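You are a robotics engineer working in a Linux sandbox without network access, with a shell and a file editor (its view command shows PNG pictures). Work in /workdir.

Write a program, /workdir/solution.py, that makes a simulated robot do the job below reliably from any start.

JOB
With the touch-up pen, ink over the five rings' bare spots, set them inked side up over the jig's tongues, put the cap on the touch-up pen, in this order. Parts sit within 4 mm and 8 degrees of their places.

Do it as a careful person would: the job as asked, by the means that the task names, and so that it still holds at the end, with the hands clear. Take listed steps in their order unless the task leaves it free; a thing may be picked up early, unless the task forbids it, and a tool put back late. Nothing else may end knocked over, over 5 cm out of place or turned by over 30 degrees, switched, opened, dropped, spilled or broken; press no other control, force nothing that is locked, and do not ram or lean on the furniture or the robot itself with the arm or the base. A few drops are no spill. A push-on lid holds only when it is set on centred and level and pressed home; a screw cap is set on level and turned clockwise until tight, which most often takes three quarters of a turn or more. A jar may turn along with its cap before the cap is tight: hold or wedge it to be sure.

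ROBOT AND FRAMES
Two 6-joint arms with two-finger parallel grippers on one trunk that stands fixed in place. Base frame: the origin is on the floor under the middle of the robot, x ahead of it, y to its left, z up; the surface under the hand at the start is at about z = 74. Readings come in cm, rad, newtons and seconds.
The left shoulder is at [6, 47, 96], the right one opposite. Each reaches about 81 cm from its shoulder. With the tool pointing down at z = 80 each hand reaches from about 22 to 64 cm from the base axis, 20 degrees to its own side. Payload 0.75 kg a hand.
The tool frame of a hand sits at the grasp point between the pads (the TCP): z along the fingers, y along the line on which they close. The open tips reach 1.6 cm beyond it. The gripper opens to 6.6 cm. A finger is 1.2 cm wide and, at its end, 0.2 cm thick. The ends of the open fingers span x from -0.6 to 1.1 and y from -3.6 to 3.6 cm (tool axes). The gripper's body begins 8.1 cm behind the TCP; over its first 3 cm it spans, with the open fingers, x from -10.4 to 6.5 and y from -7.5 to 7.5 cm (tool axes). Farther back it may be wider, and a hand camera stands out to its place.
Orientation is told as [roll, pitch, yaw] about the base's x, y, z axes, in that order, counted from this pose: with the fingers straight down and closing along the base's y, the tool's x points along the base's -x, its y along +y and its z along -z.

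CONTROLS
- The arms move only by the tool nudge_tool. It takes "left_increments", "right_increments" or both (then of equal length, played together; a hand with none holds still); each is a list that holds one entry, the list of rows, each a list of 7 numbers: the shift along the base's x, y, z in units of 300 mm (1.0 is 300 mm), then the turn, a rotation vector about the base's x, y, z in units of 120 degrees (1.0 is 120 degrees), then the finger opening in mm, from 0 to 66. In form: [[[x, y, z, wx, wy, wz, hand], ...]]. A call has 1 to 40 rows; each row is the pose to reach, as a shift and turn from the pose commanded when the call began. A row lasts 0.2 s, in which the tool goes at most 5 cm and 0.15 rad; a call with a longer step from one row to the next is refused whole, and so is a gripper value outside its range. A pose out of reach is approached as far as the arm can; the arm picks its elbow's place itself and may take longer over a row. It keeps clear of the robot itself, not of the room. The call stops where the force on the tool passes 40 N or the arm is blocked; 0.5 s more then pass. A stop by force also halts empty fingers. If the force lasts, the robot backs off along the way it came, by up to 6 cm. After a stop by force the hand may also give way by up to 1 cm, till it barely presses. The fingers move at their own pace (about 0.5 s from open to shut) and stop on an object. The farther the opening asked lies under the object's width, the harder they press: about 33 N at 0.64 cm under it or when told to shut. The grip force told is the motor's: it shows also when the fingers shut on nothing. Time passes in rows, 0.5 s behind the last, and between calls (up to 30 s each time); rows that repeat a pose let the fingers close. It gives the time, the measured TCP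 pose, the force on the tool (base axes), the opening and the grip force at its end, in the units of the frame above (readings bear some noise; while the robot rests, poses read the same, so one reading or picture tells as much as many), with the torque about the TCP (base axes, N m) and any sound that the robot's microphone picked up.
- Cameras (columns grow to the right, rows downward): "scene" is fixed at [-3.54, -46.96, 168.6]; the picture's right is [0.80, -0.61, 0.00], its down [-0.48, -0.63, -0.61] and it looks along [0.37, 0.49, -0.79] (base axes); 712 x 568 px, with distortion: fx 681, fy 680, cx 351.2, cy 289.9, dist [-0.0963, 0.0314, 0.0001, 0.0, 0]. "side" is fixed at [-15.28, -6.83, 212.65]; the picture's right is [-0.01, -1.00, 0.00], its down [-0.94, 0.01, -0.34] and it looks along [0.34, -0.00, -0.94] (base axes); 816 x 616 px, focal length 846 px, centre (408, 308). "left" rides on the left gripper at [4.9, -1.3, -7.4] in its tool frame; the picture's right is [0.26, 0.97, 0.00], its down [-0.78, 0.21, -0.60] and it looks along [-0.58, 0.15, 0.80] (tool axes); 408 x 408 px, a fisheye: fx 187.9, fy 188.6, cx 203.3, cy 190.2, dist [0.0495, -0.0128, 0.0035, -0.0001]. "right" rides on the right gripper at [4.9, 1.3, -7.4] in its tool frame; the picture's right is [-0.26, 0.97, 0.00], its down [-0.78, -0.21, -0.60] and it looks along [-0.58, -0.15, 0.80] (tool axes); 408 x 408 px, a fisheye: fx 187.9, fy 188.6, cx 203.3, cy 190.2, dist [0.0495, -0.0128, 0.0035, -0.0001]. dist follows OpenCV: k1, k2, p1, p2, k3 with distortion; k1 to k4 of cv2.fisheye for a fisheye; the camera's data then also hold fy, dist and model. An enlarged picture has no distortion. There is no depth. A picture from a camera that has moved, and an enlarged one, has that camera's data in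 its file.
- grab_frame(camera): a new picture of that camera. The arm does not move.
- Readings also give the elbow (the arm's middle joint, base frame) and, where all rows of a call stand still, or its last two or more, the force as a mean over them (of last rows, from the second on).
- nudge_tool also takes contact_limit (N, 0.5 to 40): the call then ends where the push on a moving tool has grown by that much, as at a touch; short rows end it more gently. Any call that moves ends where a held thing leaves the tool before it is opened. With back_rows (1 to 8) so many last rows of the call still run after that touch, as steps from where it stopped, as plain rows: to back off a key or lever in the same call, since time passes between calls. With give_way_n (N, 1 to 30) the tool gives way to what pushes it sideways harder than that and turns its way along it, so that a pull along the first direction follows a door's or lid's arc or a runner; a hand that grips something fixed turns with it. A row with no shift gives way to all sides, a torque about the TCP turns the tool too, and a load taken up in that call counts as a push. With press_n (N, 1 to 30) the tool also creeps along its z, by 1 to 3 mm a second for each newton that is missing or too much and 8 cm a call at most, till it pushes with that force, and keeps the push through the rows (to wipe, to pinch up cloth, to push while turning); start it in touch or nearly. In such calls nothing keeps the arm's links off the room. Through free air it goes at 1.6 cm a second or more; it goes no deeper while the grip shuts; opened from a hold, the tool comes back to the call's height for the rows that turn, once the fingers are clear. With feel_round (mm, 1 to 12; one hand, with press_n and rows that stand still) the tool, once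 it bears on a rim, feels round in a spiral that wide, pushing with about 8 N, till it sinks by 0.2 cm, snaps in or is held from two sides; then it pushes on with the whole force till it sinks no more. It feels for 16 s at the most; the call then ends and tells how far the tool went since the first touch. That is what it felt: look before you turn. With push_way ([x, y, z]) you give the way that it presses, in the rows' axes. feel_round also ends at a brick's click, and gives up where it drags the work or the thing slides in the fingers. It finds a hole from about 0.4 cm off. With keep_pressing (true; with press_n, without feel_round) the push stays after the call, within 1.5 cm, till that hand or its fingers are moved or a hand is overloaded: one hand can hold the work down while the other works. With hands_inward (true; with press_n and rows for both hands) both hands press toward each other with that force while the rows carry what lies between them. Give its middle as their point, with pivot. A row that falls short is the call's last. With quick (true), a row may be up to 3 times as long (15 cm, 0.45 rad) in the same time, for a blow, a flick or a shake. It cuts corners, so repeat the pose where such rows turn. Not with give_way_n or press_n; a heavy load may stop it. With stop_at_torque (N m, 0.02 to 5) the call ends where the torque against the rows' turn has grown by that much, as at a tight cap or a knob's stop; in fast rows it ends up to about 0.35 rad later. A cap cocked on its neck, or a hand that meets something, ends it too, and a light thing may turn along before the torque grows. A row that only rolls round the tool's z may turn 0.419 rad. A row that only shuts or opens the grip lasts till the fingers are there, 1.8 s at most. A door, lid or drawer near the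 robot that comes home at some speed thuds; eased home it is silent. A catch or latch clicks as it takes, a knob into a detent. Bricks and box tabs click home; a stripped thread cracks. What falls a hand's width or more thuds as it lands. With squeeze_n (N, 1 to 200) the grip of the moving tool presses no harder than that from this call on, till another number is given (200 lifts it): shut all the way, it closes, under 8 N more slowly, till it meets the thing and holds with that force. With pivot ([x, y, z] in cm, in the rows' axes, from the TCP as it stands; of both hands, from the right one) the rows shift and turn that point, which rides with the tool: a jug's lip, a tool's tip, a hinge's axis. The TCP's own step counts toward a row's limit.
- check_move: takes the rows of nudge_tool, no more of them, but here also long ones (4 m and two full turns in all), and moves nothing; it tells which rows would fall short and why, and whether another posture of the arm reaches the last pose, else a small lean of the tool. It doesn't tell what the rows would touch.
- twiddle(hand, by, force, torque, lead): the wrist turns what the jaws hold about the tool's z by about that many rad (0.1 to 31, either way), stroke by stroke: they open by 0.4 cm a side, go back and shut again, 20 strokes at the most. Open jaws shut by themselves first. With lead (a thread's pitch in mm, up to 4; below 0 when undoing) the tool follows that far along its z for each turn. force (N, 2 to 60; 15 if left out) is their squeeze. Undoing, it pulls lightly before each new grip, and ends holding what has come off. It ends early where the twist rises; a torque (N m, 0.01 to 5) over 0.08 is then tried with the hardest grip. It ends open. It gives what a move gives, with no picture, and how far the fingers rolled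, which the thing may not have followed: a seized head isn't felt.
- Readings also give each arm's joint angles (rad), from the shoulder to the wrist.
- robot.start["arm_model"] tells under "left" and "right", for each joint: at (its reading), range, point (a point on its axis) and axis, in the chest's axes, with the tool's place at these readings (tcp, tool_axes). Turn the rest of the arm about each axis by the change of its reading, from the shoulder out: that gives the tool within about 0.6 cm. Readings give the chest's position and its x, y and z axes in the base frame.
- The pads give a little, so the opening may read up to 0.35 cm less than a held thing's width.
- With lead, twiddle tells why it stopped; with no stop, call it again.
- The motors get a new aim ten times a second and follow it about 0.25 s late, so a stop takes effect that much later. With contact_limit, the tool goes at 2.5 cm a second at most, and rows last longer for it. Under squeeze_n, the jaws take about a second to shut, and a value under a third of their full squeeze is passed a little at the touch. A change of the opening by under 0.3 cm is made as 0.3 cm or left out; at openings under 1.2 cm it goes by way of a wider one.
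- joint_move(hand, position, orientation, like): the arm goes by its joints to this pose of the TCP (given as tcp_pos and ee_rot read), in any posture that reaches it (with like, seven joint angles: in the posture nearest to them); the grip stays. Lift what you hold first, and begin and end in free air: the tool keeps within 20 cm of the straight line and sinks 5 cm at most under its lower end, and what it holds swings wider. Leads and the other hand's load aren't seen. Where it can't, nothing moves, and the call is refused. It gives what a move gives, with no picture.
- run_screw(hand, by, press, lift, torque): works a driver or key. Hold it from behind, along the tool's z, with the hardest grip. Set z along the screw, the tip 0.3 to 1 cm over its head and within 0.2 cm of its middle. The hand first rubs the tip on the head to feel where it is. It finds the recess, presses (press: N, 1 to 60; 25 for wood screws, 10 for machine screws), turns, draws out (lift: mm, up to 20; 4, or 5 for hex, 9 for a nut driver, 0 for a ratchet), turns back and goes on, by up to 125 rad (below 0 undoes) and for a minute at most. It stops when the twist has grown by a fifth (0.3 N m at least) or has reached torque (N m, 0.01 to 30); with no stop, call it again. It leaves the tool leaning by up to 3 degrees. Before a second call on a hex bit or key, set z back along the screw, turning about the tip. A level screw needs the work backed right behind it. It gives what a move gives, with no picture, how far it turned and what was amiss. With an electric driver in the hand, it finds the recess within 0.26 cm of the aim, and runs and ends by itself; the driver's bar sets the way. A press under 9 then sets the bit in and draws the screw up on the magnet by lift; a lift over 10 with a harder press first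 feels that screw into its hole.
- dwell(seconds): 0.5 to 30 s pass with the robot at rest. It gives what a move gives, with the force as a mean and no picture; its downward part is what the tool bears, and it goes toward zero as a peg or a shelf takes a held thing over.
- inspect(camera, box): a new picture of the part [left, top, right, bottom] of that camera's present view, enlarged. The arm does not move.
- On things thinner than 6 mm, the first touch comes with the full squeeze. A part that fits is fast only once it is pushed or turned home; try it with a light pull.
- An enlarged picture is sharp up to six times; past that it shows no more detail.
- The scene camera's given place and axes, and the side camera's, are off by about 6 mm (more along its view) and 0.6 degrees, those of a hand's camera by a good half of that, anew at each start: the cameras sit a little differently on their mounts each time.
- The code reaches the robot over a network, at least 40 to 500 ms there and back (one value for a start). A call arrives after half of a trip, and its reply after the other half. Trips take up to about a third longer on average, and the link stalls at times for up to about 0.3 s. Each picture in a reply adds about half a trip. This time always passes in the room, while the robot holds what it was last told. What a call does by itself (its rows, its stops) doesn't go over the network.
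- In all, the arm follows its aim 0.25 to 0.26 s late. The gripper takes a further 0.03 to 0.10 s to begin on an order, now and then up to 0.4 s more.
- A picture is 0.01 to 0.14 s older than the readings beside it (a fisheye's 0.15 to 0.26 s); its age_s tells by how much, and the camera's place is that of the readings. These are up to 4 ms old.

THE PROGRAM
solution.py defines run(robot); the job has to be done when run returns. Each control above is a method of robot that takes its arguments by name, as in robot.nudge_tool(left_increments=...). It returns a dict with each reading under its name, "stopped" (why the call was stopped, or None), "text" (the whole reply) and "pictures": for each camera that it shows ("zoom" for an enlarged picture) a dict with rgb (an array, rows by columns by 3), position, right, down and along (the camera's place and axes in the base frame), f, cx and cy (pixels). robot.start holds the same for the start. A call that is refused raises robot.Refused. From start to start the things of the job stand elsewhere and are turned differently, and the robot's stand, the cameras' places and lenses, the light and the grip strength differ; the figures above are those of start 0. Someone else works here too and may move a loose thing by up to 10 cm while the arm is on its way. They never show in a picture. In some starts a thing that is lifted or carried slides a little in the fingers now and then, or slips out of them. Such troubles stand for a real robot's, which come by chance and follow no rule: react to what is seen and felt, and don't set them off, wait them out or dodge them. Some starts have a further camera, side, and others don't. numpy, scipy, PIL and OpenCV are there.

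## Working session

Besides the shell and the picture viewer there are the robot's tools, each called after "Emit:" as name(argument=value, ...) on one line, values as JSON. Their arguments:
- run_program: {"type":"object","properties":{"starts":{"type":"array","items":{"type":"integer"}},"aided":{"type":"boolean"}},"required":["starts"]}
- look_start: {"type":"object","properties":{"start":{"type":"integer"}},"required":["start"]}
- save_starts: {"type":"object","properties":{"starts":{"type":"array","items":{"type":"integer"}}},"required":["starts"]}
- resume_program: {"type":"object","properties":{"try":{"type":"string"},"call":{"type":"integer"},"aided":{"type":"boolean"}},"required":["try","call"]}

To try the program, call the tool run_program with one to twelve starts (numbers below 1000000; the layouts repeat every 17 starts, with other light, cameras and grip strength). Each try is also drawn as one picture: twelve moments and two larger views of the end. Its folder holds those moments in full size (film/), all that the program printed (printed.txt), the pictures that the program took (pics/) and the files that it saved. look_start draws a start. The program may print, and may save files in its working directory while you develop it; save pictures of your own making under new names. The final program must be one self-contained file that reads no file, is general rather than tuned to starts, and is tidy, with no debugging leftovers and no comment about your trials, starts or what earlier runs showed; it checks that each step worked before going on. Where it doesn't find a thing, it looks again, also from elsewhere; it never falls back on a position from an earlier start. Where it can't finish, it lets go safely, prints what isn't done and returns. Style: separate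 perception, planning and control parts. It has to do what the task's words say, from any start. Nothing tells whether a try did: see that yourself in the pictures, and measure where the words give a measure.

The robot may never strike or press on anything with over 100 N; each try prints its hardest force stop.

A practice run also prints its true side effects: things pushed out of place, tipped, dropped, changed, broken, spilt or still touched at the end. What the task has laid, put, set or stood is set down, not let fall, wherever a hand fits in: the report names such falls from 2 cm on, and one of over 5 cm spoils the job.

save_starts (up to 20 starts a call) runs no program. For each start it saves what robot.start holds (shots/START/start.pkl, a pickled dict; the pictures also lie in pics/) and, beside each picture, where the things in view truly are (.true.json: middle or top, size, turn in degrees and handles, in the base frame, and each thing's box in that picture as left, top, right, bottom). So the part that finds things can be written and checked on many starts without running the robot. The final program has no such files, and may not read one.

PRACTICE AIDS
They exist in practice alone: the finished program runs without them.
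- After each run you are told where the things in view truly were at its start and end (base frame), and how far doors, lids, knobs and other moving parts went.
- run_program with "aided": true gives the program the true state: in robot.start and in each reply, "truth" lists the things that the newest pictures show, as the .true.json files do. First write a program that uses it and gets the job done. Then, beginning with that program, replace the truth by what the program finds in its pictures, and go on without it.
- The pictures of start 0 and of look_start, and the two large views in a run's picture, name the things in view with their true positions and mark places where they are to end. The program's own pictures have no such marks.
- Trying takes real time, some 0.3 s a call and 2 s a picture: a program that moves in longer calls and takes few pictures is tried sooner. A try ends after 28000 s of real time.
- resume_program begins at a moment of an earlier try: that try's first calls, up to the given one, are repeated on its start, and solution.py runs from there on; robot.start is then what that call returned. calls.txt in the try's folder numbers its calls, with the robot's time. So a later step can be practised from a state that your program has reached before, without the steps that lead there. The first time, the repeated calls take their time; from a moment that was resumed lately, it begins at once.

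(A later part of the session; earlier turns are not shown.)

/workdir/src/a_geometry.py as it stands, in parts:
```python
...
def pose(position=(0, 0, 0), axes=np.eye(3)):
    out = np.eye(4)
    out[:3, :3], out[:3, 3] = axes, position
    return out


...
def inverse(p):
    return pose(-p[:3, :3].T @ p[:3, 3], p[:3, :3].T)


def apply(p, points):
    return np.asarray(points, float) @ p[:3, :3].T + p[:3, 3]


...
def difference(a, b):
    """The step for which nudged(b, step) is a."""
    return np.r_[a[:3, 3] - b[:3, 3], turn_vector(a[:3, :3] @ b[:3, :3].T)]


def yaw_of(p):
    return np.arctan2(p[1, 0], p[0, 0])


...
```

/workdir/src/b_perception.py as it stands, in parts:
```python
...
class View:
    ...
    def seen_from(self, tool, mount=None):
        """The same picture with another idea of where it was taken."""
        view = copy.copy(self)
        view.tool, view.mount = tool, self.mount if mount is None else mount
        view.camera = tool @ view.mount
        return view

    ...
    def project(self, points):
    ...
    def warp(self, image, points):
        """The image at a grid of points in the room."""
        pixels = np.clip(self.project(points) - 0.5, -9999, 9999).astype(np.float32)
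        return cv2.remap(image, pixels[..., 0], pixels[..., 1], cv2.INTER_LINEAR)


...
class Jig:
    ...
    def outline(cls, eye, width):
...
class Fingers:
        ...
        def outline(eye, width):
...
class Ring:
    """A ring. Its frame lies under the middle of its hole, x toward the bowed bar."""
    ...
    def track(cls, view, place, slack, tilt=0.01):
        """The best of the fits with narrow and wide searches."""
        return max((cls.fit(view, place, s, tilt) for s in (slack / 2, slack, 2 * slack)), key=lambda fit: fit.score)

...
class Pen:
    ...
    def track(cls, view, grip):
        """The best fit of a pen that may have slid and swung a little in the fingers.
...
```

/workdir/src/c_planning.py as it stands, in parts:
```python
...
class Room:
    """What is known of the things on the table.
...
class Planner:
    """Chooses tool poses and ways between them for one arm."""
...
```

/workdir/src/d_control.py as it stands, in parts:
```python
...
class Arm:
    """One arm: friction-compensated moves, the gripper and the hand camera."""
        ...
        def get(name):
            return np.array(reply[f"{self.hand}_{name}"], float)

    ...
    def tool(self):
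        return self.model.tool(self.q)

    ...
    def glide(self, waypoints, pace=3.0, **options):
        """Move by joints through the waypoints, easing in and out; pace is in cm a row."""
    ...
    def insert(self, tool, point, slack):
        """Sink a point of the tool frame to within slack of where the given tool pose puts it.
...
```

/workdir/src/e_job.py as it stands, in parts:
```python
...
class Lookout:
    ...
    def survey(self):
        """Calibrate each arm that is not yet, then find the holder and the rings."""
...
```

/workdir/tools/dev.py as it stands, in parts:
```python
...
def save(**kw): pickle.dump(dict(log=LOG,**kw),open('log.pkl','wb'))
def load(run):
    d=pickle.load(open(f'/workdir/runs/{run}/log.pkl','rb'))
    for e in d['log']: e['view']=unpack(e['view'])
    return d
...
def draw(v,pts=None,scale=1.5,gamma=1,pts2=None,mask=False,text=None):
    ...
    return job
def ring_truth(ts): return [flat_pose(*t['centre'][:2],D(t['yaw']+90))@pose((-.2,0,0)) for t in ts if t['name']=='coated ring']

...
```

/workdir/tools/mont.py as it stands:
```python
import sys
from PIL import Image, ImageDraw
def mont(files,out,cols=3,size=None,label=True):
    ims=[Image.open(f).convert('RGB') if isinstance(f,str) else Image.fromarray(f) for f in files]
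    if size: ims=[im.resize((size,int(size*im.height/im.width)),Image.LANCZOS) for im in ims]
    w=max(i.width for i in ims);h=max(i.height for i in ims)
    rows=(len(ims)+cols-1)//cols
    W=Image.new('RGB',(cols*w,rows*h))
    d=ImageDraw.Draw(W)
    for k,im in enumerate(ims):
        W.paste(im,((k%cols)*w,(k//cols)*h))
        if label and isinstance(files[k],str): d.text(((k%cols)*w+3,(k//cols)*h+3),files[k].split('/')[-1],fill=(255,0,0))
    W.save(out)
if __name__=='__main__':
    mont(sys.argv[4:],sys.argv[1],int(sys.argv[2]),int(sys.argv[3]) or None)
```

View /workdir/runs/041_start3/film.png

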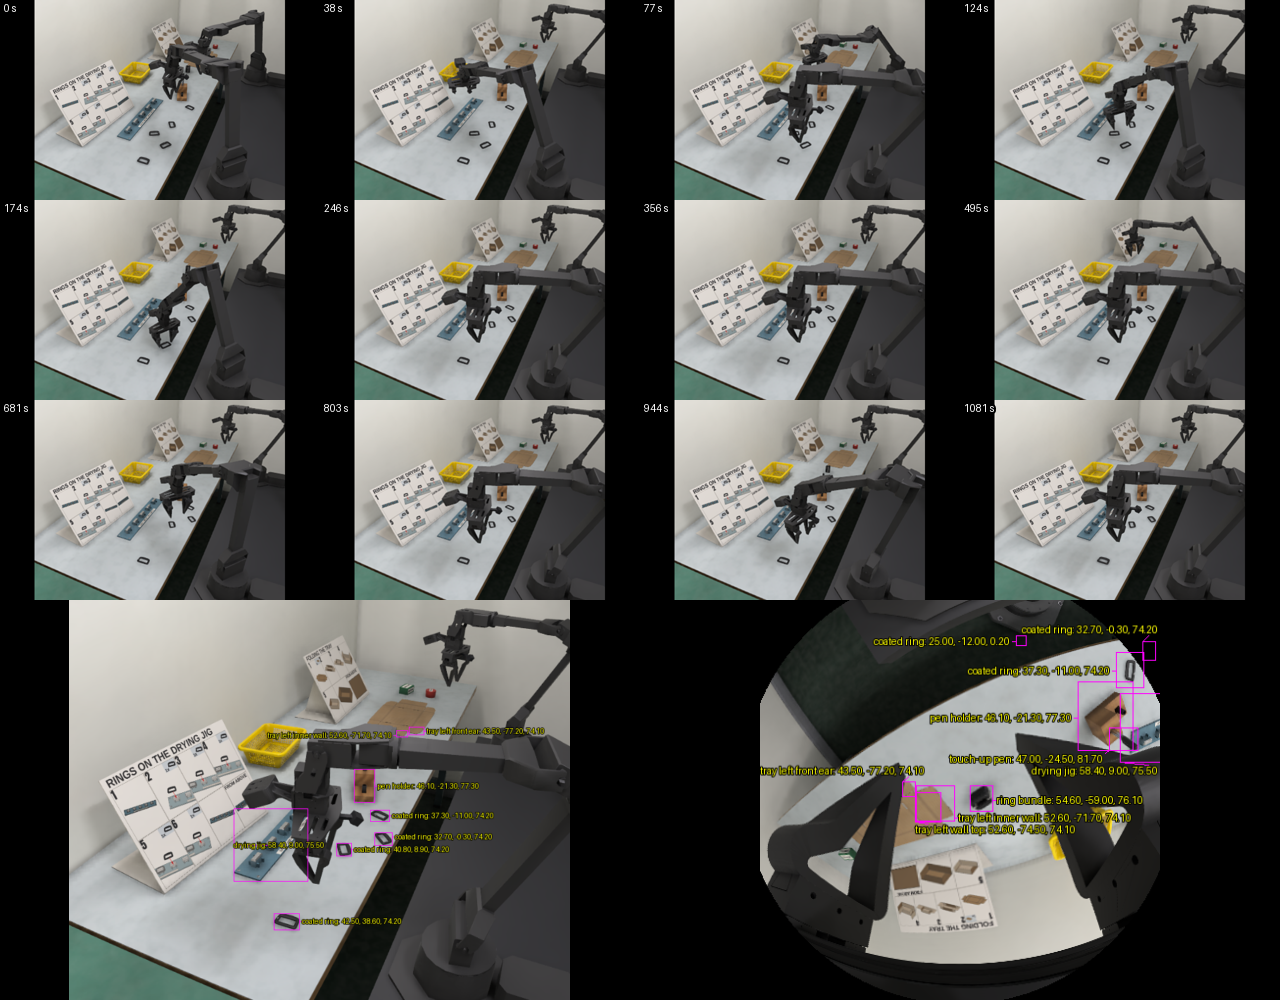

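```bash
cd /workdir; cat > /tmp/edge.py <<'E'
import sys; sys.path.insert(0,'/workdir/tools')
from dev import *
ims=[]
for run in ['041_start3','041_start9','038_start1','038_start2']:
    d=load(run); job=pickle.load(open(f'/workdir/runs/{run}/survey.pkl','rb')); J=job.room.jig
    print(run,J[:3,3],np.degrees(yaw_of(J)))
    x,y=np.meshgrid(np.arange(10,-45,-.2),np.arange(60,-60,-.2),indexing='ij'); g=apply(J,np.stack([x,y,0*x],-1))
    acc=[];
    for e in d['log'][:28]:
        v=e['view']
        if v.fisheye is None: continue
        a=job.arms[0 if e['hand']=='left' else 1]; v=v.seen_from(a.model.tool(v.q),a.model.mount)
        m=v.warp(v.clear.astype(np.float32),g)>.99; w=v.warp(v.grey,g); w[~m]=np.nan; acc.append(w)
    med=np.nanmedian(acc,0); ims.append(np.nan_to_num(med).astype(np.uint8))
    for yy in (-20,0,20):
        col=np.nan_to_num(med[:,int((60-yy)/.2)]); k=150+np.argmin(np.diff(gaussian_filter1d(col,2))[150:]); print('  edge',yy,round(x[k,0],1))
Image.fromarray(np.vstack([np.hstack(ims[:2]),np.hstack(ims[2:])])).save('/tmp/m.png')
E
python /tmp/edge.py 2>&1 | grep -v Warn; grep -vE '^\s+(low|pen |press|touch)' runs/041_start9/notes.txt | grep -vE 'lying|eased|pinch|^ring|held|holder' | cut -c1-220
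```

```text
  med=np.nanmedian(acc,0); ims.append(np.nan_to_num(med).astype(np.uint8))
041_start3 [58.71  9.6  74.  ] 0.43078775223471266
  edge -20 -28.6
  edge 0 -25.4
  edge 20 -25.0
041_start9 [58.14  3.65 74.  ] -0.38259640120017957
  edge -20 -28.4
  edge 0 -28.2
  edge 20 -28.8
038_start1 [49.84 19.67 74.  ] 0.8109790392499914
  edge -20 -26.0
  edge 0 -24.4
  edge 20 -21.2
038_start2 [48.66 12.69 74.  ] -1.261068623432316
  edge -20 -28.6
  edge 0 -25.2
  edge 20 -22.6
STEP survey t 0.0 look 0
STEP stage 3 t 129.6 look 30
STEP stage 4 t 129.6 look 30
STEP stage 1 t 129.6 look 30
STEP stage 2 t 129.6 look 30
  plan 2 left 19 [32.62  0.82]
STEP deliver t 147.9 look 33
STEP stage 0 t 160.1 look 35
  plan 0 left 8 [39.4  -2.23]
STEP deliver t 181.7 look 38
STEP take_to_ink t 198.7 look 40
STEP ink 3 t 219.5 look 43
STEP ink 4 t 314.7 look 63
STEP ink 1 t 410.8 look 80
STEP put_back t 432.3 look 85
  put_back foot [3.  0.  0.6] [0.   0.   0.38]
  peck [ 1.2  1.4 25.8] [ 3.2  0.9 11.3]
  peck [-0.5  2.  -2.8] [-1.4  0.7  5.2]
STEP take_to_ink t 496.0 look 90
STEP ink 1 t 509.2 look 93
STEP ink 2 t 526.8 look 98
STEP ink 0 t 550.8 look 103
STEP ink 3 t 592.1 look 111
STEP ink 4 t 598.4 look 113
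STEP ink 1 t 603.8 look 115
STEP ink 2 t 609.3 look 117
STEP ink 0 t 615.1 look 119
STEP put_back t 620.5 look 121
  put_back foot [3.  0.  0.6] [0.  0.  0.2]
  peck [-0.3  0.  27. ] [ 0.3 -1.   6.1]
  peck [-0.2  1.  26.9] [0.  0.1 7.1]
  peck [ 0.6 -0.6 -0.2] [-0.6  0.   6.3]
STEP fetch 3 t 692.2 look 126
  plan 3 right 4 None
STEP find_ring_again 3 t 705.5 look 128
STEP fetch 4 t 717.9 look 131
  plan 4 right 2 None
STEP deliver t 737.8 look 134
  seat 0.99 155 [ 0.6 -0.5  0.   0.  -0.  -0. ]
  seat 1.00 114 [ 0.8 -0.6  0.2  0.  -0.  -0. ]
  down [ 0.9  0.2 -0.7  1.5 -2.6  0.1] [ 2.1 -0.1  7.9]
  sits 0.81 100 [ 0.8 -0.3  0.5  0.1  0.4 -0.7]
STEP fetch 1 t 763.1 look 137
  plan 1 right 1 [ 32.54 -11.18]
STEP deliver t 781.7 look 140
STEP fetch 1 t 799.7 look 142
  plan 1 left 3 None
STEP deliver t 826.0 look 145
  seat 0.96 205 [ 0.   0.3  0.5  0.  -0.  -0. ]
  seat 0.89 152 [-0.6  0.3  0.6  0.  -0.  -0. ]
  down [ 0.4  0.3 -0.2  0.   0.   0. ] [-0.9  1.5  5.5]
  sits 0.85 106 [-0.3  0.3  1.2 -0.1 -0.1 -0.1]
STEP fetch 2 t 848.4 look 148
  plan 2 left 4 None
STEP find_ring_again 2 t 856.7 look 150
STEP fetch 0 t 866.5 look 153
  plan 0 left 2 None
STEP find_ring_again 0 t 871.1 look 154
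STEP fetch 3 t 889.9 look 157
  plan 3 right 4 None
STEP deliver t 917.2 look 160
  seat 0.75 161 [ 0.9 -1.3 -0.2  0.   0.  -0. ]
  seat 0.88 92 [ 0.8 -1.6 -0.1 -0.   0.   0. ]
  down [ 0.9  0.8 -0.8  3.7 -3.5  1.2] [0.7 6.9 5.8]
  sits 0.30 37 [-1.5 -1.8  1.6 -0.5 -4.1 -0.3]
TROUBLE a ring does not rest on its seat ['deliver', 'seat']
STEP find_ring_again 3 t 954.0 look 163
  sits 0.38 47 [ 3.3  2.3 -0.5 -2.3  0.5 -1.3]
TROUBLE a move of the right arm was refused: row 23 steps farther than a row can; nothing moved ['find_ring_again', 'sweep', 'use', 'park', 'travel', 'glide', 'follow', 'send']
STEP find_ring_again 3 t 1011.7 look 176
  sits 0.30 37 [ 3.9 -0.8  1.3  2.4 -3.7  3.1]
TROUBLE a move of the right arm was refused: row 5 steps farther than a row can; nothing moved ['find_ring_again', 'sweep', 'travel', 'glide', 'follow', 'send']
STEP find_ring_again 3 t 1062.8 look 182
TROUBLE a move of the right arm was refused: row 2 steps farther than a row can; nothing moved ['find_ring_again', 'check_seat', 'close_view', 'travel', 'glide', 'follow', 'send']
STEP find_ring_again 3 t 1066.6 look 182
  sits 0.30 37 [-0.3 -1.2 -0.7  1.2  1.4  1.4]
TROUBLE the right arm was stopped: stopped in row 14 (right hand): the force on the tool passed its limit at 41 N (the readings are from after the stop); the commanded pose is now the measured one ['find_ring_again', 'sw
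STEP find_ring_again 3 t 1079.2 look 183
  sits 0.27 34 [ 0.9  0.9 -0.2 -0.9 -0.7 -7.4]
TROUBLE a ring was not found again ['find_ring_again']
STEP find_ring_again 3 t 1203.0 look 203
  sits 0.31 39 [-3.3 -2.4  0.4 -0.3 -0.9  0.7]
TROUBLE a ring was not found again ['find_ring_again']
STEP find_ring_again 3 t 1330.9 look 223
  sits 0.32 40 [-0.9 -3.   0.6 -0.1 -1.5 -2.8]
TROUBLE a ring was not found again ['find_ring_again']
STEP find_ring_again 3 t 1458.3 look 243
  sits 0.28 35 [-2.9 -2.9 -0.6  0.6  1.3 -4.4]
TROUBLE a ring was not found again ['find_ring_again']
```

View /tmp/m.png

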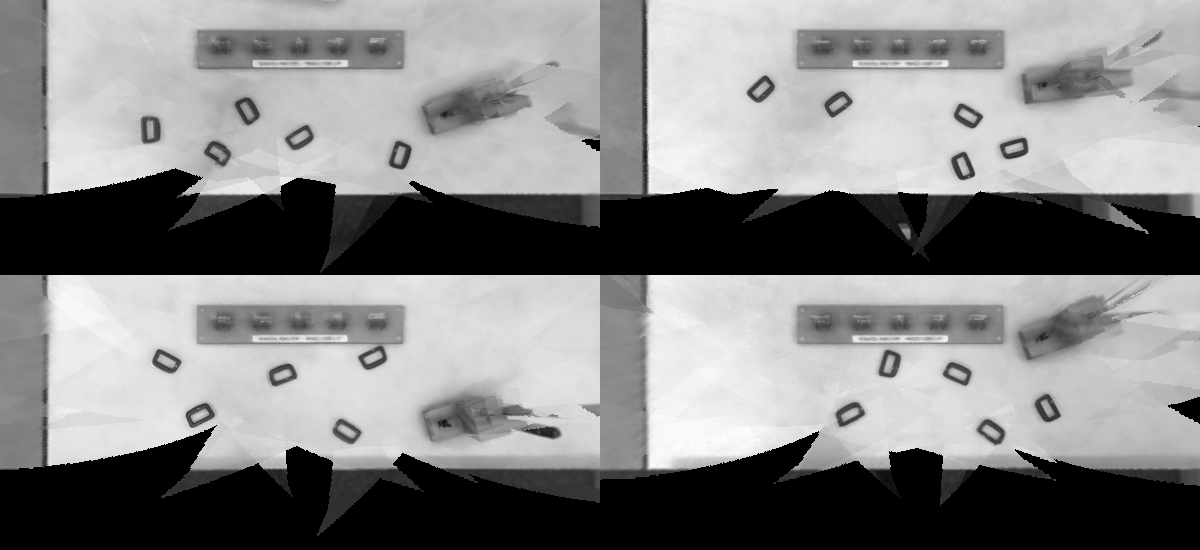

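View /workdir/runs/041_start9/film.png

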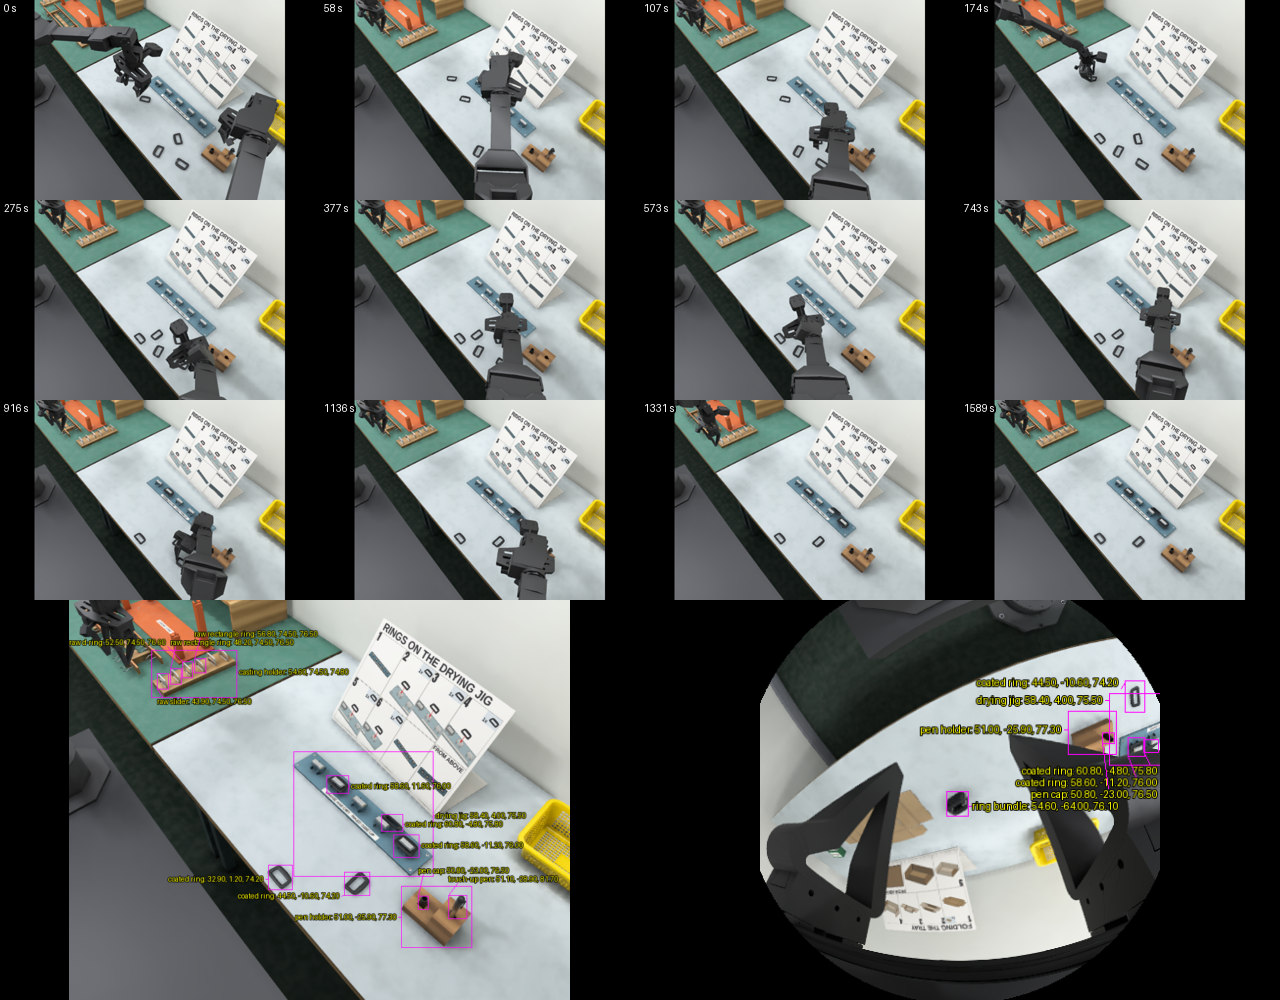

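```bash
cd /workdir; grep -n -A40 'STEP fetch 3 t 889' runs/041_start9/notes.txt | cut -c1-160; grep FORCE runs/041_start9/notes.txt; python tools/show.py 041_start9 155 12; cat tools/show.py
```

```text
581:STEP fetch 3 t 889.9 look 157
582-  plan 3 right 4 None
583-  lying 0.83 103 [-1.8 -0.2 -0.5  0.  -0.1  0. ]
584-  lying 0.84 104 [ 0.7 -0.5 -0.5  0.  -0.1 -0. ]
585-      low [ 1.9 -0.1  8.3] 0.5 [ 0.3 -0.5 -0.2]
586-      low [ 1.7 -0.3  8.6] 0.1 [ 0.2 -0.4 -0.2]
587-      low [1.  1.  8.8] -0.4 [ 0.5 -0.2 -0.4]
588-      low [-1.  -0.1  7.9] 1.5 [ 0.1  0.2 -0.1]
589-      low [-0.1  0.   6.2] 0.1 [ 0.1 -0.1 -0.1]
590-      low [ 0.4 -0.1  5.8] 1.1 [ 0.1 -0.2 -0.1]
591-      low [ 1.2 -0.6  5.6] 5.3 [ 0.1 -0.3 -0.2]
592-  pinch [ 1.2 -0.6  1.6] [-0.9 -0.5  5.3]
593-  eased [ 0.9 -0.8  1.8] [-0.9  0.  -0.6]
594-  held 0.66 71 [-1.3 -0.3 -1.  -0.2 -0.1 -0.5] 5.16
595-STEP deliver t 917.2 look 160
596-  held 0.99 103 [ 0.9  0.1 -0.3 -0.1  0.8 -0.1] 5.16
597-  seat 0.75 161 [ 0.9 -1.3 -0.2  0.   0.  -0. ]
598-  held 0.71 72 [-5.6  0.1  2.8  0.3 -8.7  1.5] 5.13
599-  seat 0.88 92 [ 0.8 -1.6 -0.1 -0.   0.   0. ]
600-      low [ 0.2  0.7 20.5] 2.6 [ 0.1 -0.3  0.4]
601-      low [ 0.5  0.4 20.6] 3.9 [ 0.  -0.4  0.4]
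602-      low [ 0.6  1.9 19. ] 6.0 [ 0.1 -0.8  0.8]
603-      low [-0.4  1.3 18. ] 6.2 [-0.  -0.6  0.8]
604-      low [-2.9 -0.6 13.3] 1.4 [0.  0.3 0.4]
605-      low [-1.8 -0.2 13.9] 0.7 [-0.  -0.   0.6]
606-      low [-2.7  0.4 12.7] 2.6 [-0.2 -0.   0.8]
607-      low [-1.3  1.4 10.8] 2.3 [ 0.3 -0.3  1.2]
608-      low [-0.6  1.3  9.5] 2.4 [ 0.3 -0.5  1.1]
609-      low [-0.4  1.2  8.4] 2.2 [ 0.3 -0.5  1. ]
610-      low [-0.1  1.2  6.8] 2.0 [ 0.2 -0.6  1. ]
611-      low [0.8 1.  4.5] 1.6 [ 0.3 -0.9  1.2]
612-      low [0.9 0.8 5.2] 5.8 [ 0.3 -1.   1.3]
613-  down [ 0.9  0.8 -0.8  3.7 -3.5  1.2] [0.7 6.9 5.8]
614-  sits 0.30 37 [-1.5 -1.8  1.6 -0.5 -4.1 -0.3]
615-TROUBLE a ring does not rest on its seat ['deliver', 'seat']
616-STEP find_ring_again 3 t 954.0 look 163
617-  sits 0.38 47 [ 3.3  2.3 -0.5 -2.3  0.5 -1.3]
618-TROUBLE a move of the right arm was refused: row 23 steps farther than a row can; nothing moved ['find_ring_again', 'sweep', 'use', 'park', 'travel', 'glide
619-STEP find_ring_again 3 t 1011.7 look 176
620-  sits 0.30 37 [ 3.9 -0.8  1.3  2.4 -3.7  3.1]
621-TROUBLE a move of the right arm was refused: row 5 steps farther than a row can; nothing moved ['find_ring_again', 'sweep', 'travel', 'glide', 'follow', 'se
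import sys; sys.path.insert(0,'/workdir/tools')
from dev import *
L=load(sys.argv[1])['log'][int(sys.argv[2]):][:int(sys.argv[3])]
mont([draw(e['view'],scale=300/e['view'].rgb.shape[0],gamma=.8,text=e['tag'][-28:]) for e in L],'/tmp/m.png',4)
```

View /tmp/m.png

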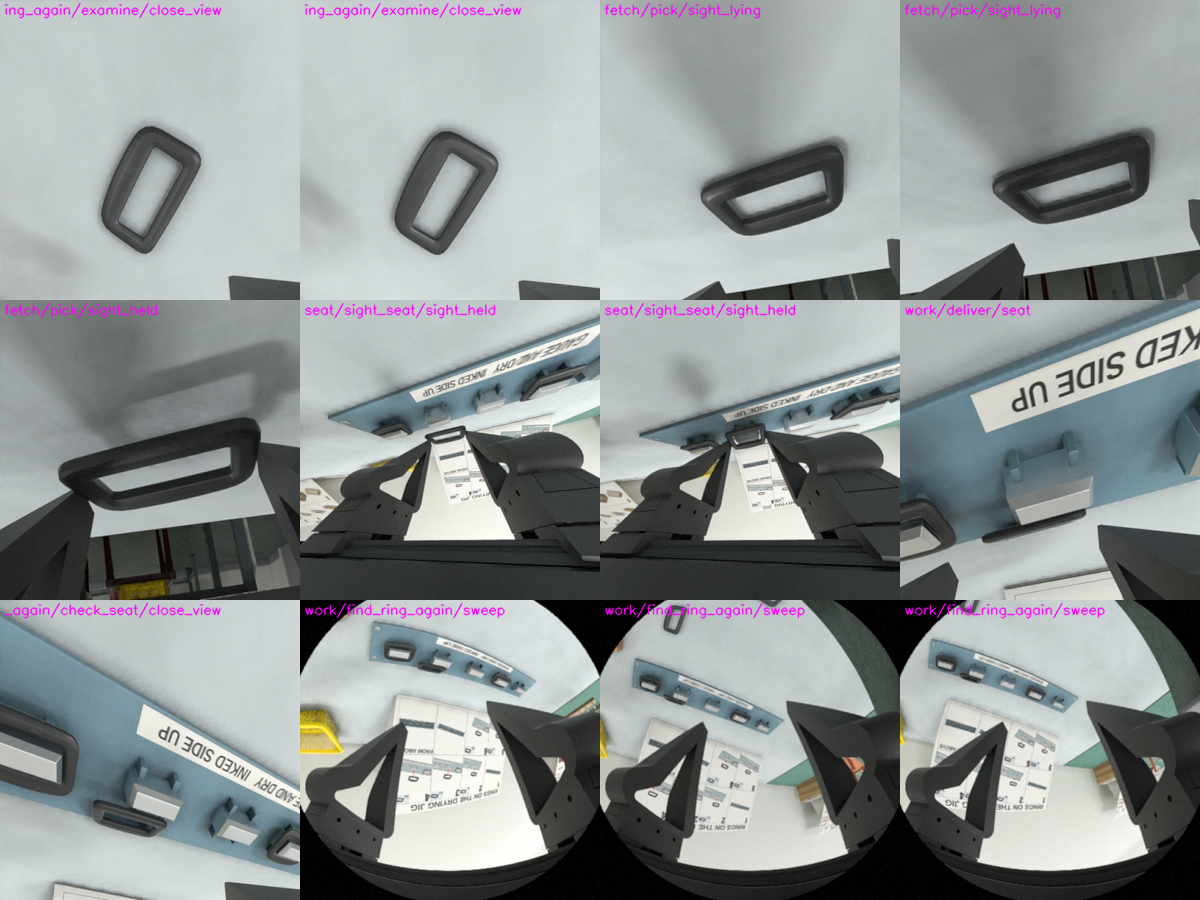

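```bash
cd /workdir; sed -n 310,385p src/b_perception.py; cat src/a_geometry.py | sed -n 1,225p
```

```text
class Fingers:
    """The open fingertips, in the tool frame."""

    BACK, FRONT, REACH = -0.23, 0.75, 1.6
    TIPS = np.array([(BACK + FRONT) / 2, 0, REACH])
    PADS = TIPS - 0.7 * UP

    @classmethod
    def locate(cls, view):
        """The tool's pose as the picture shows it."""
        def outline(eye, width):
            parts = []
            for side in (-1, 1):
                y = side * view.opening / 2
                back, front = np.array([cls.BACK, y, cls.REACH]), np.array([cls.FRONT, y, cls.REACH])
                outer = front + (0, side * 0.2, 0)
                parts += [Edges.line(back, front, 10, UP, 0.12),
                          Edges.line(back, back + (-0.19, 0, -1.0), 8, (-1, 0, 0)),
                          Edges.line(outer, outer + (0.18, side * 0.47, -1.0), 8, (1, 0, 0))]
            return Edges.join(parts)

        view = copy.copy(view)
        view.clear = view.inside_lens()
        return align([view], outline, view.tool, np.r_[[0.5] * 3, [0.004] * 3], (30, 16, 8, 4, 2, 2))


def rounded_rim(points, outward, radius, eye, height):
    """Silhouette of an upright wall whose upper and lower edges are rounded."""
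    sight = eye - points - (0, 0, height / 2)
    angle = np.arctan2(-(sight * outward).sum(1), sight[:, 2])[:, None]
    middle = np.where(angle < 0, radius, height - radius)
    return points - outward * radius * (1 - np.cos(angle)) + UP * (middle + radius * np.sin(angle))


class Ring:
    """A ring. Its frame lies under the middle of its hole, x toward the bowed bar."""

    THICK, OUTER_ROUND, INNER_ROUND = 0.509, 0.247, 0.19
    HOLE = np.array([0.821, 1.892])
    HALF_OUTLINE = np.array([
        (-1.602, 0), (-1.594, 0.801), (-1.577, 1.602), (-1.549, 2.208), (-1.428, 2.498),
        (-1.206, 2.657), (-0.9, 2.697), (-0.2, 2.635), (0.502, 2.573), (1.063, 2.502),
        (1.441, 2.328), (1.717, 1.98), (1.844, 1.408), (1.905, 0.701), (1.931, 0)])
    SPOTS = np.array([(1.35, -0.5), (-0.1, 2.25), (-1.2, -0.9), (0.1, -2.25), (-1.2, 0.7)])
    CORNERS = box_corners((-1.6, -2.7, 0), (1.9, 2.7, THICK))

    @classmethod
    def outline(cls, eye, width):
        loop = np.r_[cls.HALF_OUTLINE, cls.HALF_OUTLINE[-2::-1] * (1, -1)]
        hole = cls.HOLE * np.array([(-1, -1), (1, -1), (1, 1), (-1, 1), (-1, -1)])
        parts = []
        for corners, radius, trim in ((loop, cls.OUTER_ROUND, 0.1), (hole, cls.INNER_ROUND, 0.3)):
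            corners = np.c_[corners, np.zeros(len(corners))]
            edges = Edges.join([Edges.line(a, b, int(np.linalg.norm(b - a) / 0.25) + 1,
                                           np.cross(UP, unit(b - a)), trim)
                                for a, b in zip(corners, corners[1:])])
            edges.points = rounded_rim(edges.points, edges.bright, radius, eye, cls.THICK)
            parts.append(edges)
        return Edges.join(parts)

    @classmethod
    def shape(cls, x, y):
        outer, surround = ((np.abs(x) / (1.8 + rim))**4 + (np.abs(y) / (2.75 + rim))**4 < 1 for rim in (0, 0.8))
        return outer & ((np.abs(x) > 0.75) | (np.abs(y) > 1.8)), surround

    @classmethod
    def fit(cls, view, place, slack=0.5, tilt=0.01):
        """Fit a ring about slack from the given pose, and tilted from it by about tilt."""
        spread = np.r_[slack, slack, 0.2, tilt, tilt, slack / 4]
        return align([view], cls.outline, place, spread, search_widths(view, place, slack), lambda v: v.rgb[..., 2])

    @classmethod
    def track(cls, view, place, slack, tilt=0.01):
        """The best of the fits with narrow and wide searches."""
        return max((cls.fit(view, place, s, tilt) for s in (slack / 2, slack, 2 * slack)), key=lambda fit: fit.score)
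"""Ink five rings, set them over the drying jig's tongues, cap the pen.

Lengths are in cm and angles in rad; poses are 4 x 4 matrices. The parts below are
geometry, perception, planning, control and the job itself.
"""
import copy
import itertools
from dataclasses import dataclass, field

import cv2
import numpy as np
from scipy.ndimage import gaussian_filter1d, map_coordinates
from scipy.optimize import least_squares, linear_sum_assignment
from scipy.spatial.transform import Rotation

# ======================================================================================
# Geometry
# ======================================================================================

TABLE = 74.0
UP = np.array([0.0, 0.0, 1.0])
JOINTS = [0, 1, 3, 4, 5, 6]
LEVERS = np.array([60, 60, 45, 28, 28, 26])
HANDS = ("left", "right")
WORK_AREA = np.array([(17.0, -56.0), (76.0, 62.0)])


def unit(v):
    return v / (np.linalg.norm(v, axis=-1, keepdims=True) + 1e-12)


def wrap(angle):
    return (angle + np.pi) % (2 * np.pi) - np.pi


def rot_y(a):
    c, s = np.cos(a), np.sin(a)
    return np.array([[c, 0, s], [0, 1, 0], [-s, 0, c]])


def rot_z(a):
    c, s = np.cos(a), np.sin(a)
    return np.array([[c, -s, 0], [s, c, 0], [0, 0, 1]])


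def turn(vector):
    return cv2.Rodrigues(np.array(vector, float))[0]


def turn_vector(matrix):
    return Rotation.from_matrix(matrix).as_rotvec()


def pose(position=(0, 0, 0), axes=np.eye(3)):
    out = np.eye(4)
    out[:3, :3], out[:3, 3] = axes, position
    return out


def flat_pose(x, y, yaw, z=TABLE):
    return pose((x, y, z), rot_z(yaw))


def levelled(p):
    return flat_pose(*p[:2, 3], yaw_of(p), p[2, 3])


def inverse(p):
    return pose(-p[:3, :3].T @ p[:3, 3], p[:3, :3].T)


def apply(p, points):
    return np.asarray(points, float) @ p[:3, :3].T + p[:3, 3]


def shifted(p, shift):
    return pose(p[:3, 3] + shift, p[:3, :3])


def raised(p, height):
    return shifted(p, height * UP)


def nudged(p, step):
    """The pose shifted by step[:3] and turned about its own origin by step[3:]."""
    return pose(p[:3, 3] + step[:3], turn(step[3:]) @ p[:3, :3])


def difference(a, b):
    """The step for which nudged(b, step) is a."""
    return np.r_[a[:3, 3] - b[:3, 3], turn_vector(a[:3, :3] @ b[:3, :3].T)]


def yaw_of(p):
    return np.arctan2(p[1, 0], p[0, 0])


def distance(a, b):
    """Level distance between two poses."""
    return np.linalg.norm(a[:2, 3] - b[:2, 3])


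def box_corners(low, high):
    return np.array(list(itertools.product(*zip(low, high))), float)


def in_work_area(point):
    return bool(np.all((point[:2] > WORK_AREA[0]) & (point[:2] < WORK_AREA[1])))


def tool_axes(yaw, tilt):
    """Fingers down, leaning by tilt toward the heading yaw, away from the camera."""
    return rot_z(yaw) @ rot_y(np.pi - tilt)


class Chain:
    """Kinematics of one arm, as its motors read it."""

    def __init__(self, model, chest):
        points = np.array(model["point"], float)[JOINTS] + chest
        mirror = np.sign(model["axis"][0][2])
        self.signs = np.array([mirror, 1, 1, mirror, 1, mirror])
        at = self.angles(model["at"])
        upper = points[2] - points[1]
        self.limits = np.sort(np.array(model["range"])[JOINTS] * self.signs[:, None])
        self.shoulder = points[1]
        self.upper = np.linalg.norm(upper)
        self.fore = np.linalg.norm(points[4] - points[2])
        self.hand = np.linalg.norm(np.array(model["tcp"]) + chest - points[4])
        self.bend = np.arctan2((rot_z(-at[0]) @ upper)[0], upper[2]) - at[1]

    def angles(self, readings):
        return np.array(readings, float)[JOINTS] * self.signs

    def links(self, q):
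        """Elbow, wrist and tool pose."""
        waist = rot_z(q[0])
        fore = waist @ rot_y(q[1] + q[2])
        axes = fore @ rot_z(q[3]) @ rot_y(q[4]) @ rot_z(q[5])
        elbow = self.shoulder + self.upper * (waist @ rot_y(q[1] + self.bend))[:, 2]
        wrist = elbow + self.fore * fore[:, 2]
        return elbow, wrist, pose(wrist + self.hand * axes[:, 2], axes)

    def forward(self, q):
        return self.links(q)[2]

    def solve(self, tool):
        """Joint angles with the elbow up and the wrist bent down, or None."""
        reach = tool[:3, 3] - self.hand * tool[:3, 2] - self.shoulder
        span = np.linalg.norm(reach)
        cosine = (span**2 - self.upper**2 - self.fore**2) / (2 * self.upper * self.fore)
        if abs(cosine) >= 1:
            return None
        fold = np.arccos(cosine)
        waist = np.arctan2(reach[1], reach[0])
        lead = np.arctan2(self.fore * np.sin(fold), self.upper + self.fore * cosine)
        upper = np.arccos(reach[2] / span) - lead
        m = (rot_z(waist) @ rot_y(upper + fold)).T @ tool[:3, :3]
        return np.array([waist, upper - self.bend, fold + self.bend,
                         np.arctan2(m[1, 2], m[0, 2]), np.arccos(np.clip(m[2, 2], -1, 1)),
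                         np.arctan2(m[2, 1], -m[2, 0])])


class Calibration:
    """Where the tool and its camera truly are at given joint readings.

    The unknowns are the joints' zero errors, the shoulder's place, the camera's mount and the
    place of the jig. They are fitted to sightings of the jig, which is screwed down.
    """

    SPREAD = np.r_[0.025, 0.01, 0.01, [0.06] * 3, [1.2] * 3, [0.4] * 3, [0.006] * 3, 20, 20, 1]
    NOISE = np.diag(np.r_[0.05, 0.05, 0.06, 0.003, 0.003, 0.002] ** 2)

    def __init__(self, chain, mount):
        self.chain, self.given_mount = chain, mount
        self.reset(None)

    def reset(self, jig):
        """Start afresh; a given jig stays where it is and so ties this arm to the other."""
        self.sightings, self.tips = [], None
        self.first_jig = jig
        self.spread = self.SPREAD * np.r_[[1] * 15, [1 if jig is None else 1e-4] * 3]
        self.adopt(np.zeros(18))

    def adopt(self, values):
        self.values = values
        self.mount = nudged(self.given_mount, values[9:15])

    @property
    def jig(self):
        return nudged(self.first_jig, np.r_[self.values[15:17], 0, 0, 0, self.values[17]])

    def tool(self, q):
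        return shifted(self.chain.forward(q + self.values[:6]), self.values[6:9])

    def camera(self, q):
        return self.tool(q) @ self.mount

    def solve(self, tool):
        q = self.chain.solve(shifted(tool, -self.values[6:9]))
        return None if q is None else q - self.values[:6]

    def learn_jig(self, q, seen, covariance):
        """Add a sighting of the jig, made with the present values."""
        if self.first_jig is None:
            self.first_jig = flat_pose(*seen[:2, 3], yaw_of(seen))
        weight = np.linalg.inv(np.linalg.cholesky(covariance + self.NOISE))
        self.sightings.append((q, inverse(self.camera(q)) @ seen, weight))
        self.refit()

    def learn_tips(self, point, seen):
        """Add where a point of the tool frame was seen, in that frame, with the present values."""
        self.tips = point, apply(inverse(self.mount), seen)
        self.refit()

    def refit(self):
        def residuals(values):
            self.adopt(values)
            parts = [w @ difference(self.camera(q) @ local, self.jig) for q, local, w in self.sightings]
            if self.tips:
                parts.append((apply(self.mount, self.tips[1]) - self.tips[0]) / 0.01)
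            return np.concatenate(parts + [values / self.spread])

        self.adopt(least_squares(residuals, self.values, x_scale=self.spread, loss="soft_l1",
                                 f_scale=2.0, max_nfev=20, ftol=1e-4).x)
```

```bash
cd /workdir; cat > /tmp/held.py <<'E'
import sys; sys.path.insert(0,'/workdir/tools')
from dev import *
L=load('041_start9')['log']
def crop(v,P,pts,pts2=None,size=600,text=''):
    u=v.project(apply(P,Ring.CORNERS)); c=u.mean(0); h=np.ptp(u,axis=0).max()*.7
    s=size/(2*h); im=draw(v,pts,scale=s,gamma=.7,pts2=pts2); im=np.pad(im,((size,size),(size,size),(0,0)))
    x,y=(c*s).astype(int)+size; im=im[y-size//2:y+size//2,x-size//2:x+size//2].copy(); cv2.putText(im,text,(4,14),0,.5,(255,0,255),1,cv2.LINE_AA); return im
def opts(v,P): return apply(P,Ring.outline(apply(inverse(P),v.eye),2).points)
g=Planner.GRIPS[4][1]; ims=[]
for k in (159,160,161):
    v=L[k]['view']; P=v.tool@g; print(v.rgb.shape,v.focal)
    for s in (.06,.125,.25,.5):
        f=Ring.fit(v,P,s,.04); print(k,s,round(f.score,2),f.count,round(f.misfit,2),difference(f.pose,P)*[10,10,10,57,57,57])
    f=Ring.track(v,P,.25,.04); ims.append(crop(v,P,opts(v,P),opts(v,f.pose),400)); g=inverse(v.tool)@f.pose
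    print([ (t['centre'],t.get('yaw')) for t in L[k]['truth'] if t['name']=='coated ring' and t['centre'][2]>76.2], f.pose[:3,3])
mont(ims,'/tmp/m.png',3)
E
python /tmp/held.py
```

```text
(408, 408, 3) [464.5 464.5]
159 0.06 0.65 70 0.78 [-0.93 -0.22 -0.87 -0.34 -0.3  -0.09]
159 0.125 0.65 70 0.74 [-1.19 -0.26 -1.   -0.22 -0.14 -0.38]
159 0.25 0.66 71 0.74 [-1.25 -0.26 -1.04 -0.18 -0.1  -0.49]
159 0.5 0.66 71 0.74 [-1.27 -0.27 -1.05 -0.16 -0.08 -0.52]
[] [ 38.66 -18.89  75.31]
(408, 408, 3) [95.1 95.1]
160 0.06 0.98 102 0.28 [ 0.14  0.06  0.06 -0.1   1.1   0.03]
160 0.125 0.98 102 0.27 [ 0.46  0.09 -0.08 -0.1   0.95  0.02]
160 0.25 0.99 103 0.26 [ 0.86  0.1  -0.27 -0.12  0.77 -0.11]
160 0.5 0.98 102 0.26 [ 1.07  0.09 -0.36 -0.16  0.68 -0.25]
[([58.3, -2.9, 79.4], -88.0)] [58.15 -3.41 79.08]
(408, 408, 3) [95.1 95.1]
161 0.06 0.57 60 1.05 [-0.35  0.19 -1.3  -0.23 -4.73  0.08]
161 0.125 0.55 58 1.04 [-1.17  0.5  -0.9  -0.08 -4.37  0.33]
161 0.25 0.53 56 0.99 [-2.11  0.57 -0.37  0.25 -4.26  1.01]
161 0.5 0.71 72 0.77 [-5.55  0.08  2.8   0.33 -8.66  1.52]
[([57.6, -3.6, 76.9], -88.0)] [56.95 -4.09 76.58]
```

View /tmp/m.png

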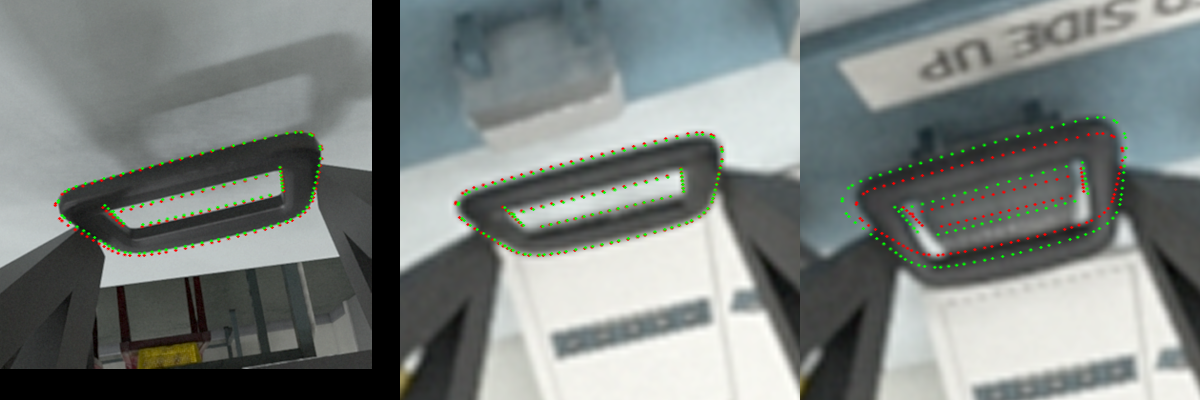

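```bash
cd /workdir; ls runs/041_start9 | head; sed -n '700,706p' runs/041_start9/calls.txt | cut -c1-400; wc runs/041_start9/calls.txt; ls tools
```

```text
calls.txt
film
film.png
log.pkl
m.png
notes.txt
pics
printed.txt
solution.py
survey.pkl
700 715.1 s inspect
701 717.9 s nudge_tool
702 718.0 s inspect
703 723.1 s nudge_tool
704 723.2 s inspect
705 724.7 s nudge_tool
706 724.8 s inspect
 1157  4628 26400 runs/041_start9/calls.txt
__pycache__
ba.py
bajig.py
baring.py
build.py
dev.py
ef.py
exp.py
exp_fric.py
fitjig.py
kin.py
lows.py
mont.py
plansim.py
show.py
sub.py
sweep.py
x.py
```

```bash
cd /workdir; cat > /tmp/q.py <<'E'
import sys; sys.path.insert(0,'/workdir/tools')
from dev import *
L=load('041_start9')['log']
for k in range(162,200): e=L[k]; print(k,e['hand'][0],e['t'],e['view'].q,e['view'].tool[:3,3])
job=pickle.load(open('/workdir/runs/041_start9/survey.pkl','rb')); print(job.arms[1].chain.limits.T)
E
python /tmp/q.py; grep FORCE runs/041_start9/notes.txt; awk '$2>1000 && $2<1082' runs/041_start9/calls.txt | tr '\n' ';'
```

```text
162 r 954.0 [ 0.77  1.16  0.57 -0.4   1.07  1.  ] [58.07 -5.79 80.26]
163 r 957.0 [0.64 0.91 0.84 0.1  0.9  0.05] [57.82 -6.03 87.14]
164 r 960.0 [0.66 0.59 1.19 0.09 0.85 0.05] [52.99 -8.81 94.18]
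165 r 963.1 [0.88 0.89 0.52 0.06 1.47 0.12] [44.19  1.54 96.28]
166 r 964.7 [0.87 0.98 0.24 0.06 1.55 0.12] [45.64  2.6  99.45]
167 r 966.4 [0.86 0.97 0.27 0.05 1.46 0.1 ] [47.37  2.88 99.95]
168 l 975.2 [-0.59  0.53  1.21  0.02  1.39  0.06] [47.51 19.28 93.95]
169 r 983.7 [0.86 1.24 0.37 0.57 1.71 0.29] [34.62  3.04 82.31]
170 r 985.7 [0.87 1.24 0.39 0.59 1.71 0.3 ] [33.71  3.28 81.68]
171 r 987.3 [0.87 1.22 0.43 0.59 1.69 0.27] [33.72  3.28 81.68]
172 r 989.4 [0.89 1.22 0.45 0.57 1.87 0.4 ] [30.55  0.48 82.02]
173 r 994.5 [0.72 0.4  1.82 0.2  1.25 0.05] [ 29.54 -21.08  84.66]
174 l 1005.3 [-0.19  0.4   1.45 -0.    1.03  0.05] [56.19 37.19 93.64]
175 r 1011.7 [-0.02 -0.12  2.51  0.26  1.26  0.13] [ 19.18 -42.77  87.64]
176 r 1019.3 [ 1.03 -0.23  1.81 -0.2   0.82  0.7 ] [ 29.65 -11.82 112.11]
177 r 1027.5 [ 1.11 -0.39  1.79 -0.23  1.03  0.75] [ 25.16 -15.59 116.91]
178 r 1037.6 [ 1.32 -0.02  1.26 -0.11  1.4   0.75] [ 18.48  -5.23 118.93]
179 r 1040.6 [ 1.54  0.31  0.29 -0.33  1.81  0.85] [ 13.    -2.63 133.65]
180 r 1044.5 [ 1.36 -0.44  1.57 -0.19  1.33  0.98] [ 15.82 -16.09 123.64]
181 l 1057.2 [-0.59  0.54  1.2   0.02  1.4   0.05] [47.38 19.07 93.67]
182 r 1072.5 [0.5  0.2  1.85 0.07 0.46 0.33] [ 49.34 -22.26  94.49]
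183 r 1087.2 [ 0.56  0.87  0.97 -0.02  0.78 -0.09] [ 60.97 -12.15  85.22]
184 r 1090.2 [ 0.58  0.57  1.32 -0.01  0.77 -0.08] [ 54.94 -14.67  91.27]
185 r 1094.0 [ 0.81  0.8   0.75  0.01  1.32 -0.06] [47.35 -2.56 94.2 ]
186 r 1096.5 [ 0.63  0.73  0.85  0.02  1.56 -0.04] [ 49.43 -14.77  94.16]
187 r 1100.1 [ 0.25  0.48  1.3   0.07  1.11 -0.23] [ 57.2  -32.87  94.24]
188 l 1110.5 [-0.59  0.55  1.2   0.02  1.42  0.06] [47.31 19.2  93.47]
189 r 1120.8 [ 0.39  0.37  1.45  0.03  1.33 -0.07] [ 47.42 -29.53  94.31]
190 r 1125.6 [ 1.06  0.46  1.33  0.02  1.1  -0.01] [31.11 -0.4  94.25]
191 r 1128.2 [ 0.9   0.36  1.47  0.03  1.33 -0.18] [ 33.34 -11.51  94.48]
192 r 1131.4 [ 1.15  0.68  1.09  0.09  0.87 -0.15] [29.62 10.89 92.59]
193 r 1135.8 [ 0.58 -0.    1.97  0.02  1.18 -0.04] [ 33.63 -28.41  94.71]
194 l 1145.4 [-0.18  0.41  1.45 -0.    1.04  0.06] [56.11 37.31 93.49]
195 r 1156.4 [0.01 0.76 0.78 0.02 1.62 0.47] [ 60.15 -46.42  94.51]
196 l 1167.0 [-0.24  0.29  1.59  0.02  1.26 -0.02] [47.55 36.62 93.83]
197 r 1175.3 [0.02 0.24 1.66 0.02 1.26 0.09] [ 46.71 -46.13  94.15]
198 l 1183.3 [-0.37 -0.12  2.11  0.01  1.15  0.07] [33.48 36.13 94.16]
199 r 1189.8 [ 0.04 -0.18  2.17  0.03  1.16 -0.1 ] [ 33.24 -45.66  94.5 ]
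[[-3.05 -1.82  0.03 -3.05 -1.83 -3.05]
 [ 3.05  1.22  3.11  3.05  2.2   3.05]]
928 1000.7 s nudge_tool;929 1005.3 s nudge_tool;930 1005.4 s grab_frame;931 1010.5 s nudge_tool;932 1011.7 s nudge_tool;933 1011.9 s grab_frame;934 1014.6 s nudge_tool;935 1019.3 s nudge_tool;936 1019.4 s inspect;937 1027.5 s nudge_tool;938 1027.6 s grab_frame;939 1036.8 s nudge_tool;940 1037.6 s nudge_tool;941 1037.7 s grab_frame;942 1040.6 s nudge_tool;943 1040.7 s grab_frame;944 1042.2 s nudge_tool;945 1044.5 s nudge_tool;946 1044.6 s grab_frame;947 1048.1 s nudge_tool;948 1052.2 s nudge_tool;949 1057.2 s nudge_tool;950 1057.3 s grab_frame;951 1062.8 s nudge_tool;952 1066.6 s nudge_tool;953 1067.5 s nudge_tool;954 1072.5 s nudge_tool;955 1072.6 s inspect;956 1076.0 s nudge_tool;957 1079.2 s nudge_tool;
```

```bash
cd /workdir; cat > tools/exp.py <<'E'
from dev import *
def run(robot):
    room=Room(); a=Arm(robot,'right',room)
    def st(tag,r):
        print('==',tag); print({k:v for k,v in r.items() if k not in('pictures','truth','text') and not k.startswith('left')}); print(r['text'][:700])
    q=np.array([0.0,0.9,0.6,0,1.0,0]); a.glide([np.array([0,.3,1.2,0,1,0]),np.array([0,.6,.5,0,1,0])],hold=1); print(a.q,a.aim,a.chain.bend); st('normal',a.reply)
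    p0=a.read_pose
    r=robot.nudge_tool(right_increments=[[[k*.05,0,0,0,0,0,66] for k in range(1,5)]]); st('out',r)
    r=robot.nudge_tool(right_increments=[[[-k*.05,0,0,0,0,0,66] for k in range(1,5)]]); st('back',r); print(p0[:3,3])
    r=robot.check_move(right_increments=[[[.5,0,0,0,0,0,66]]]); st('check',r)
    r=robot.joint_move(hand='right',position=[40,-45,105],orientation=[0,0,0]); st('jm',r)
E

```

```text
(no output)
```

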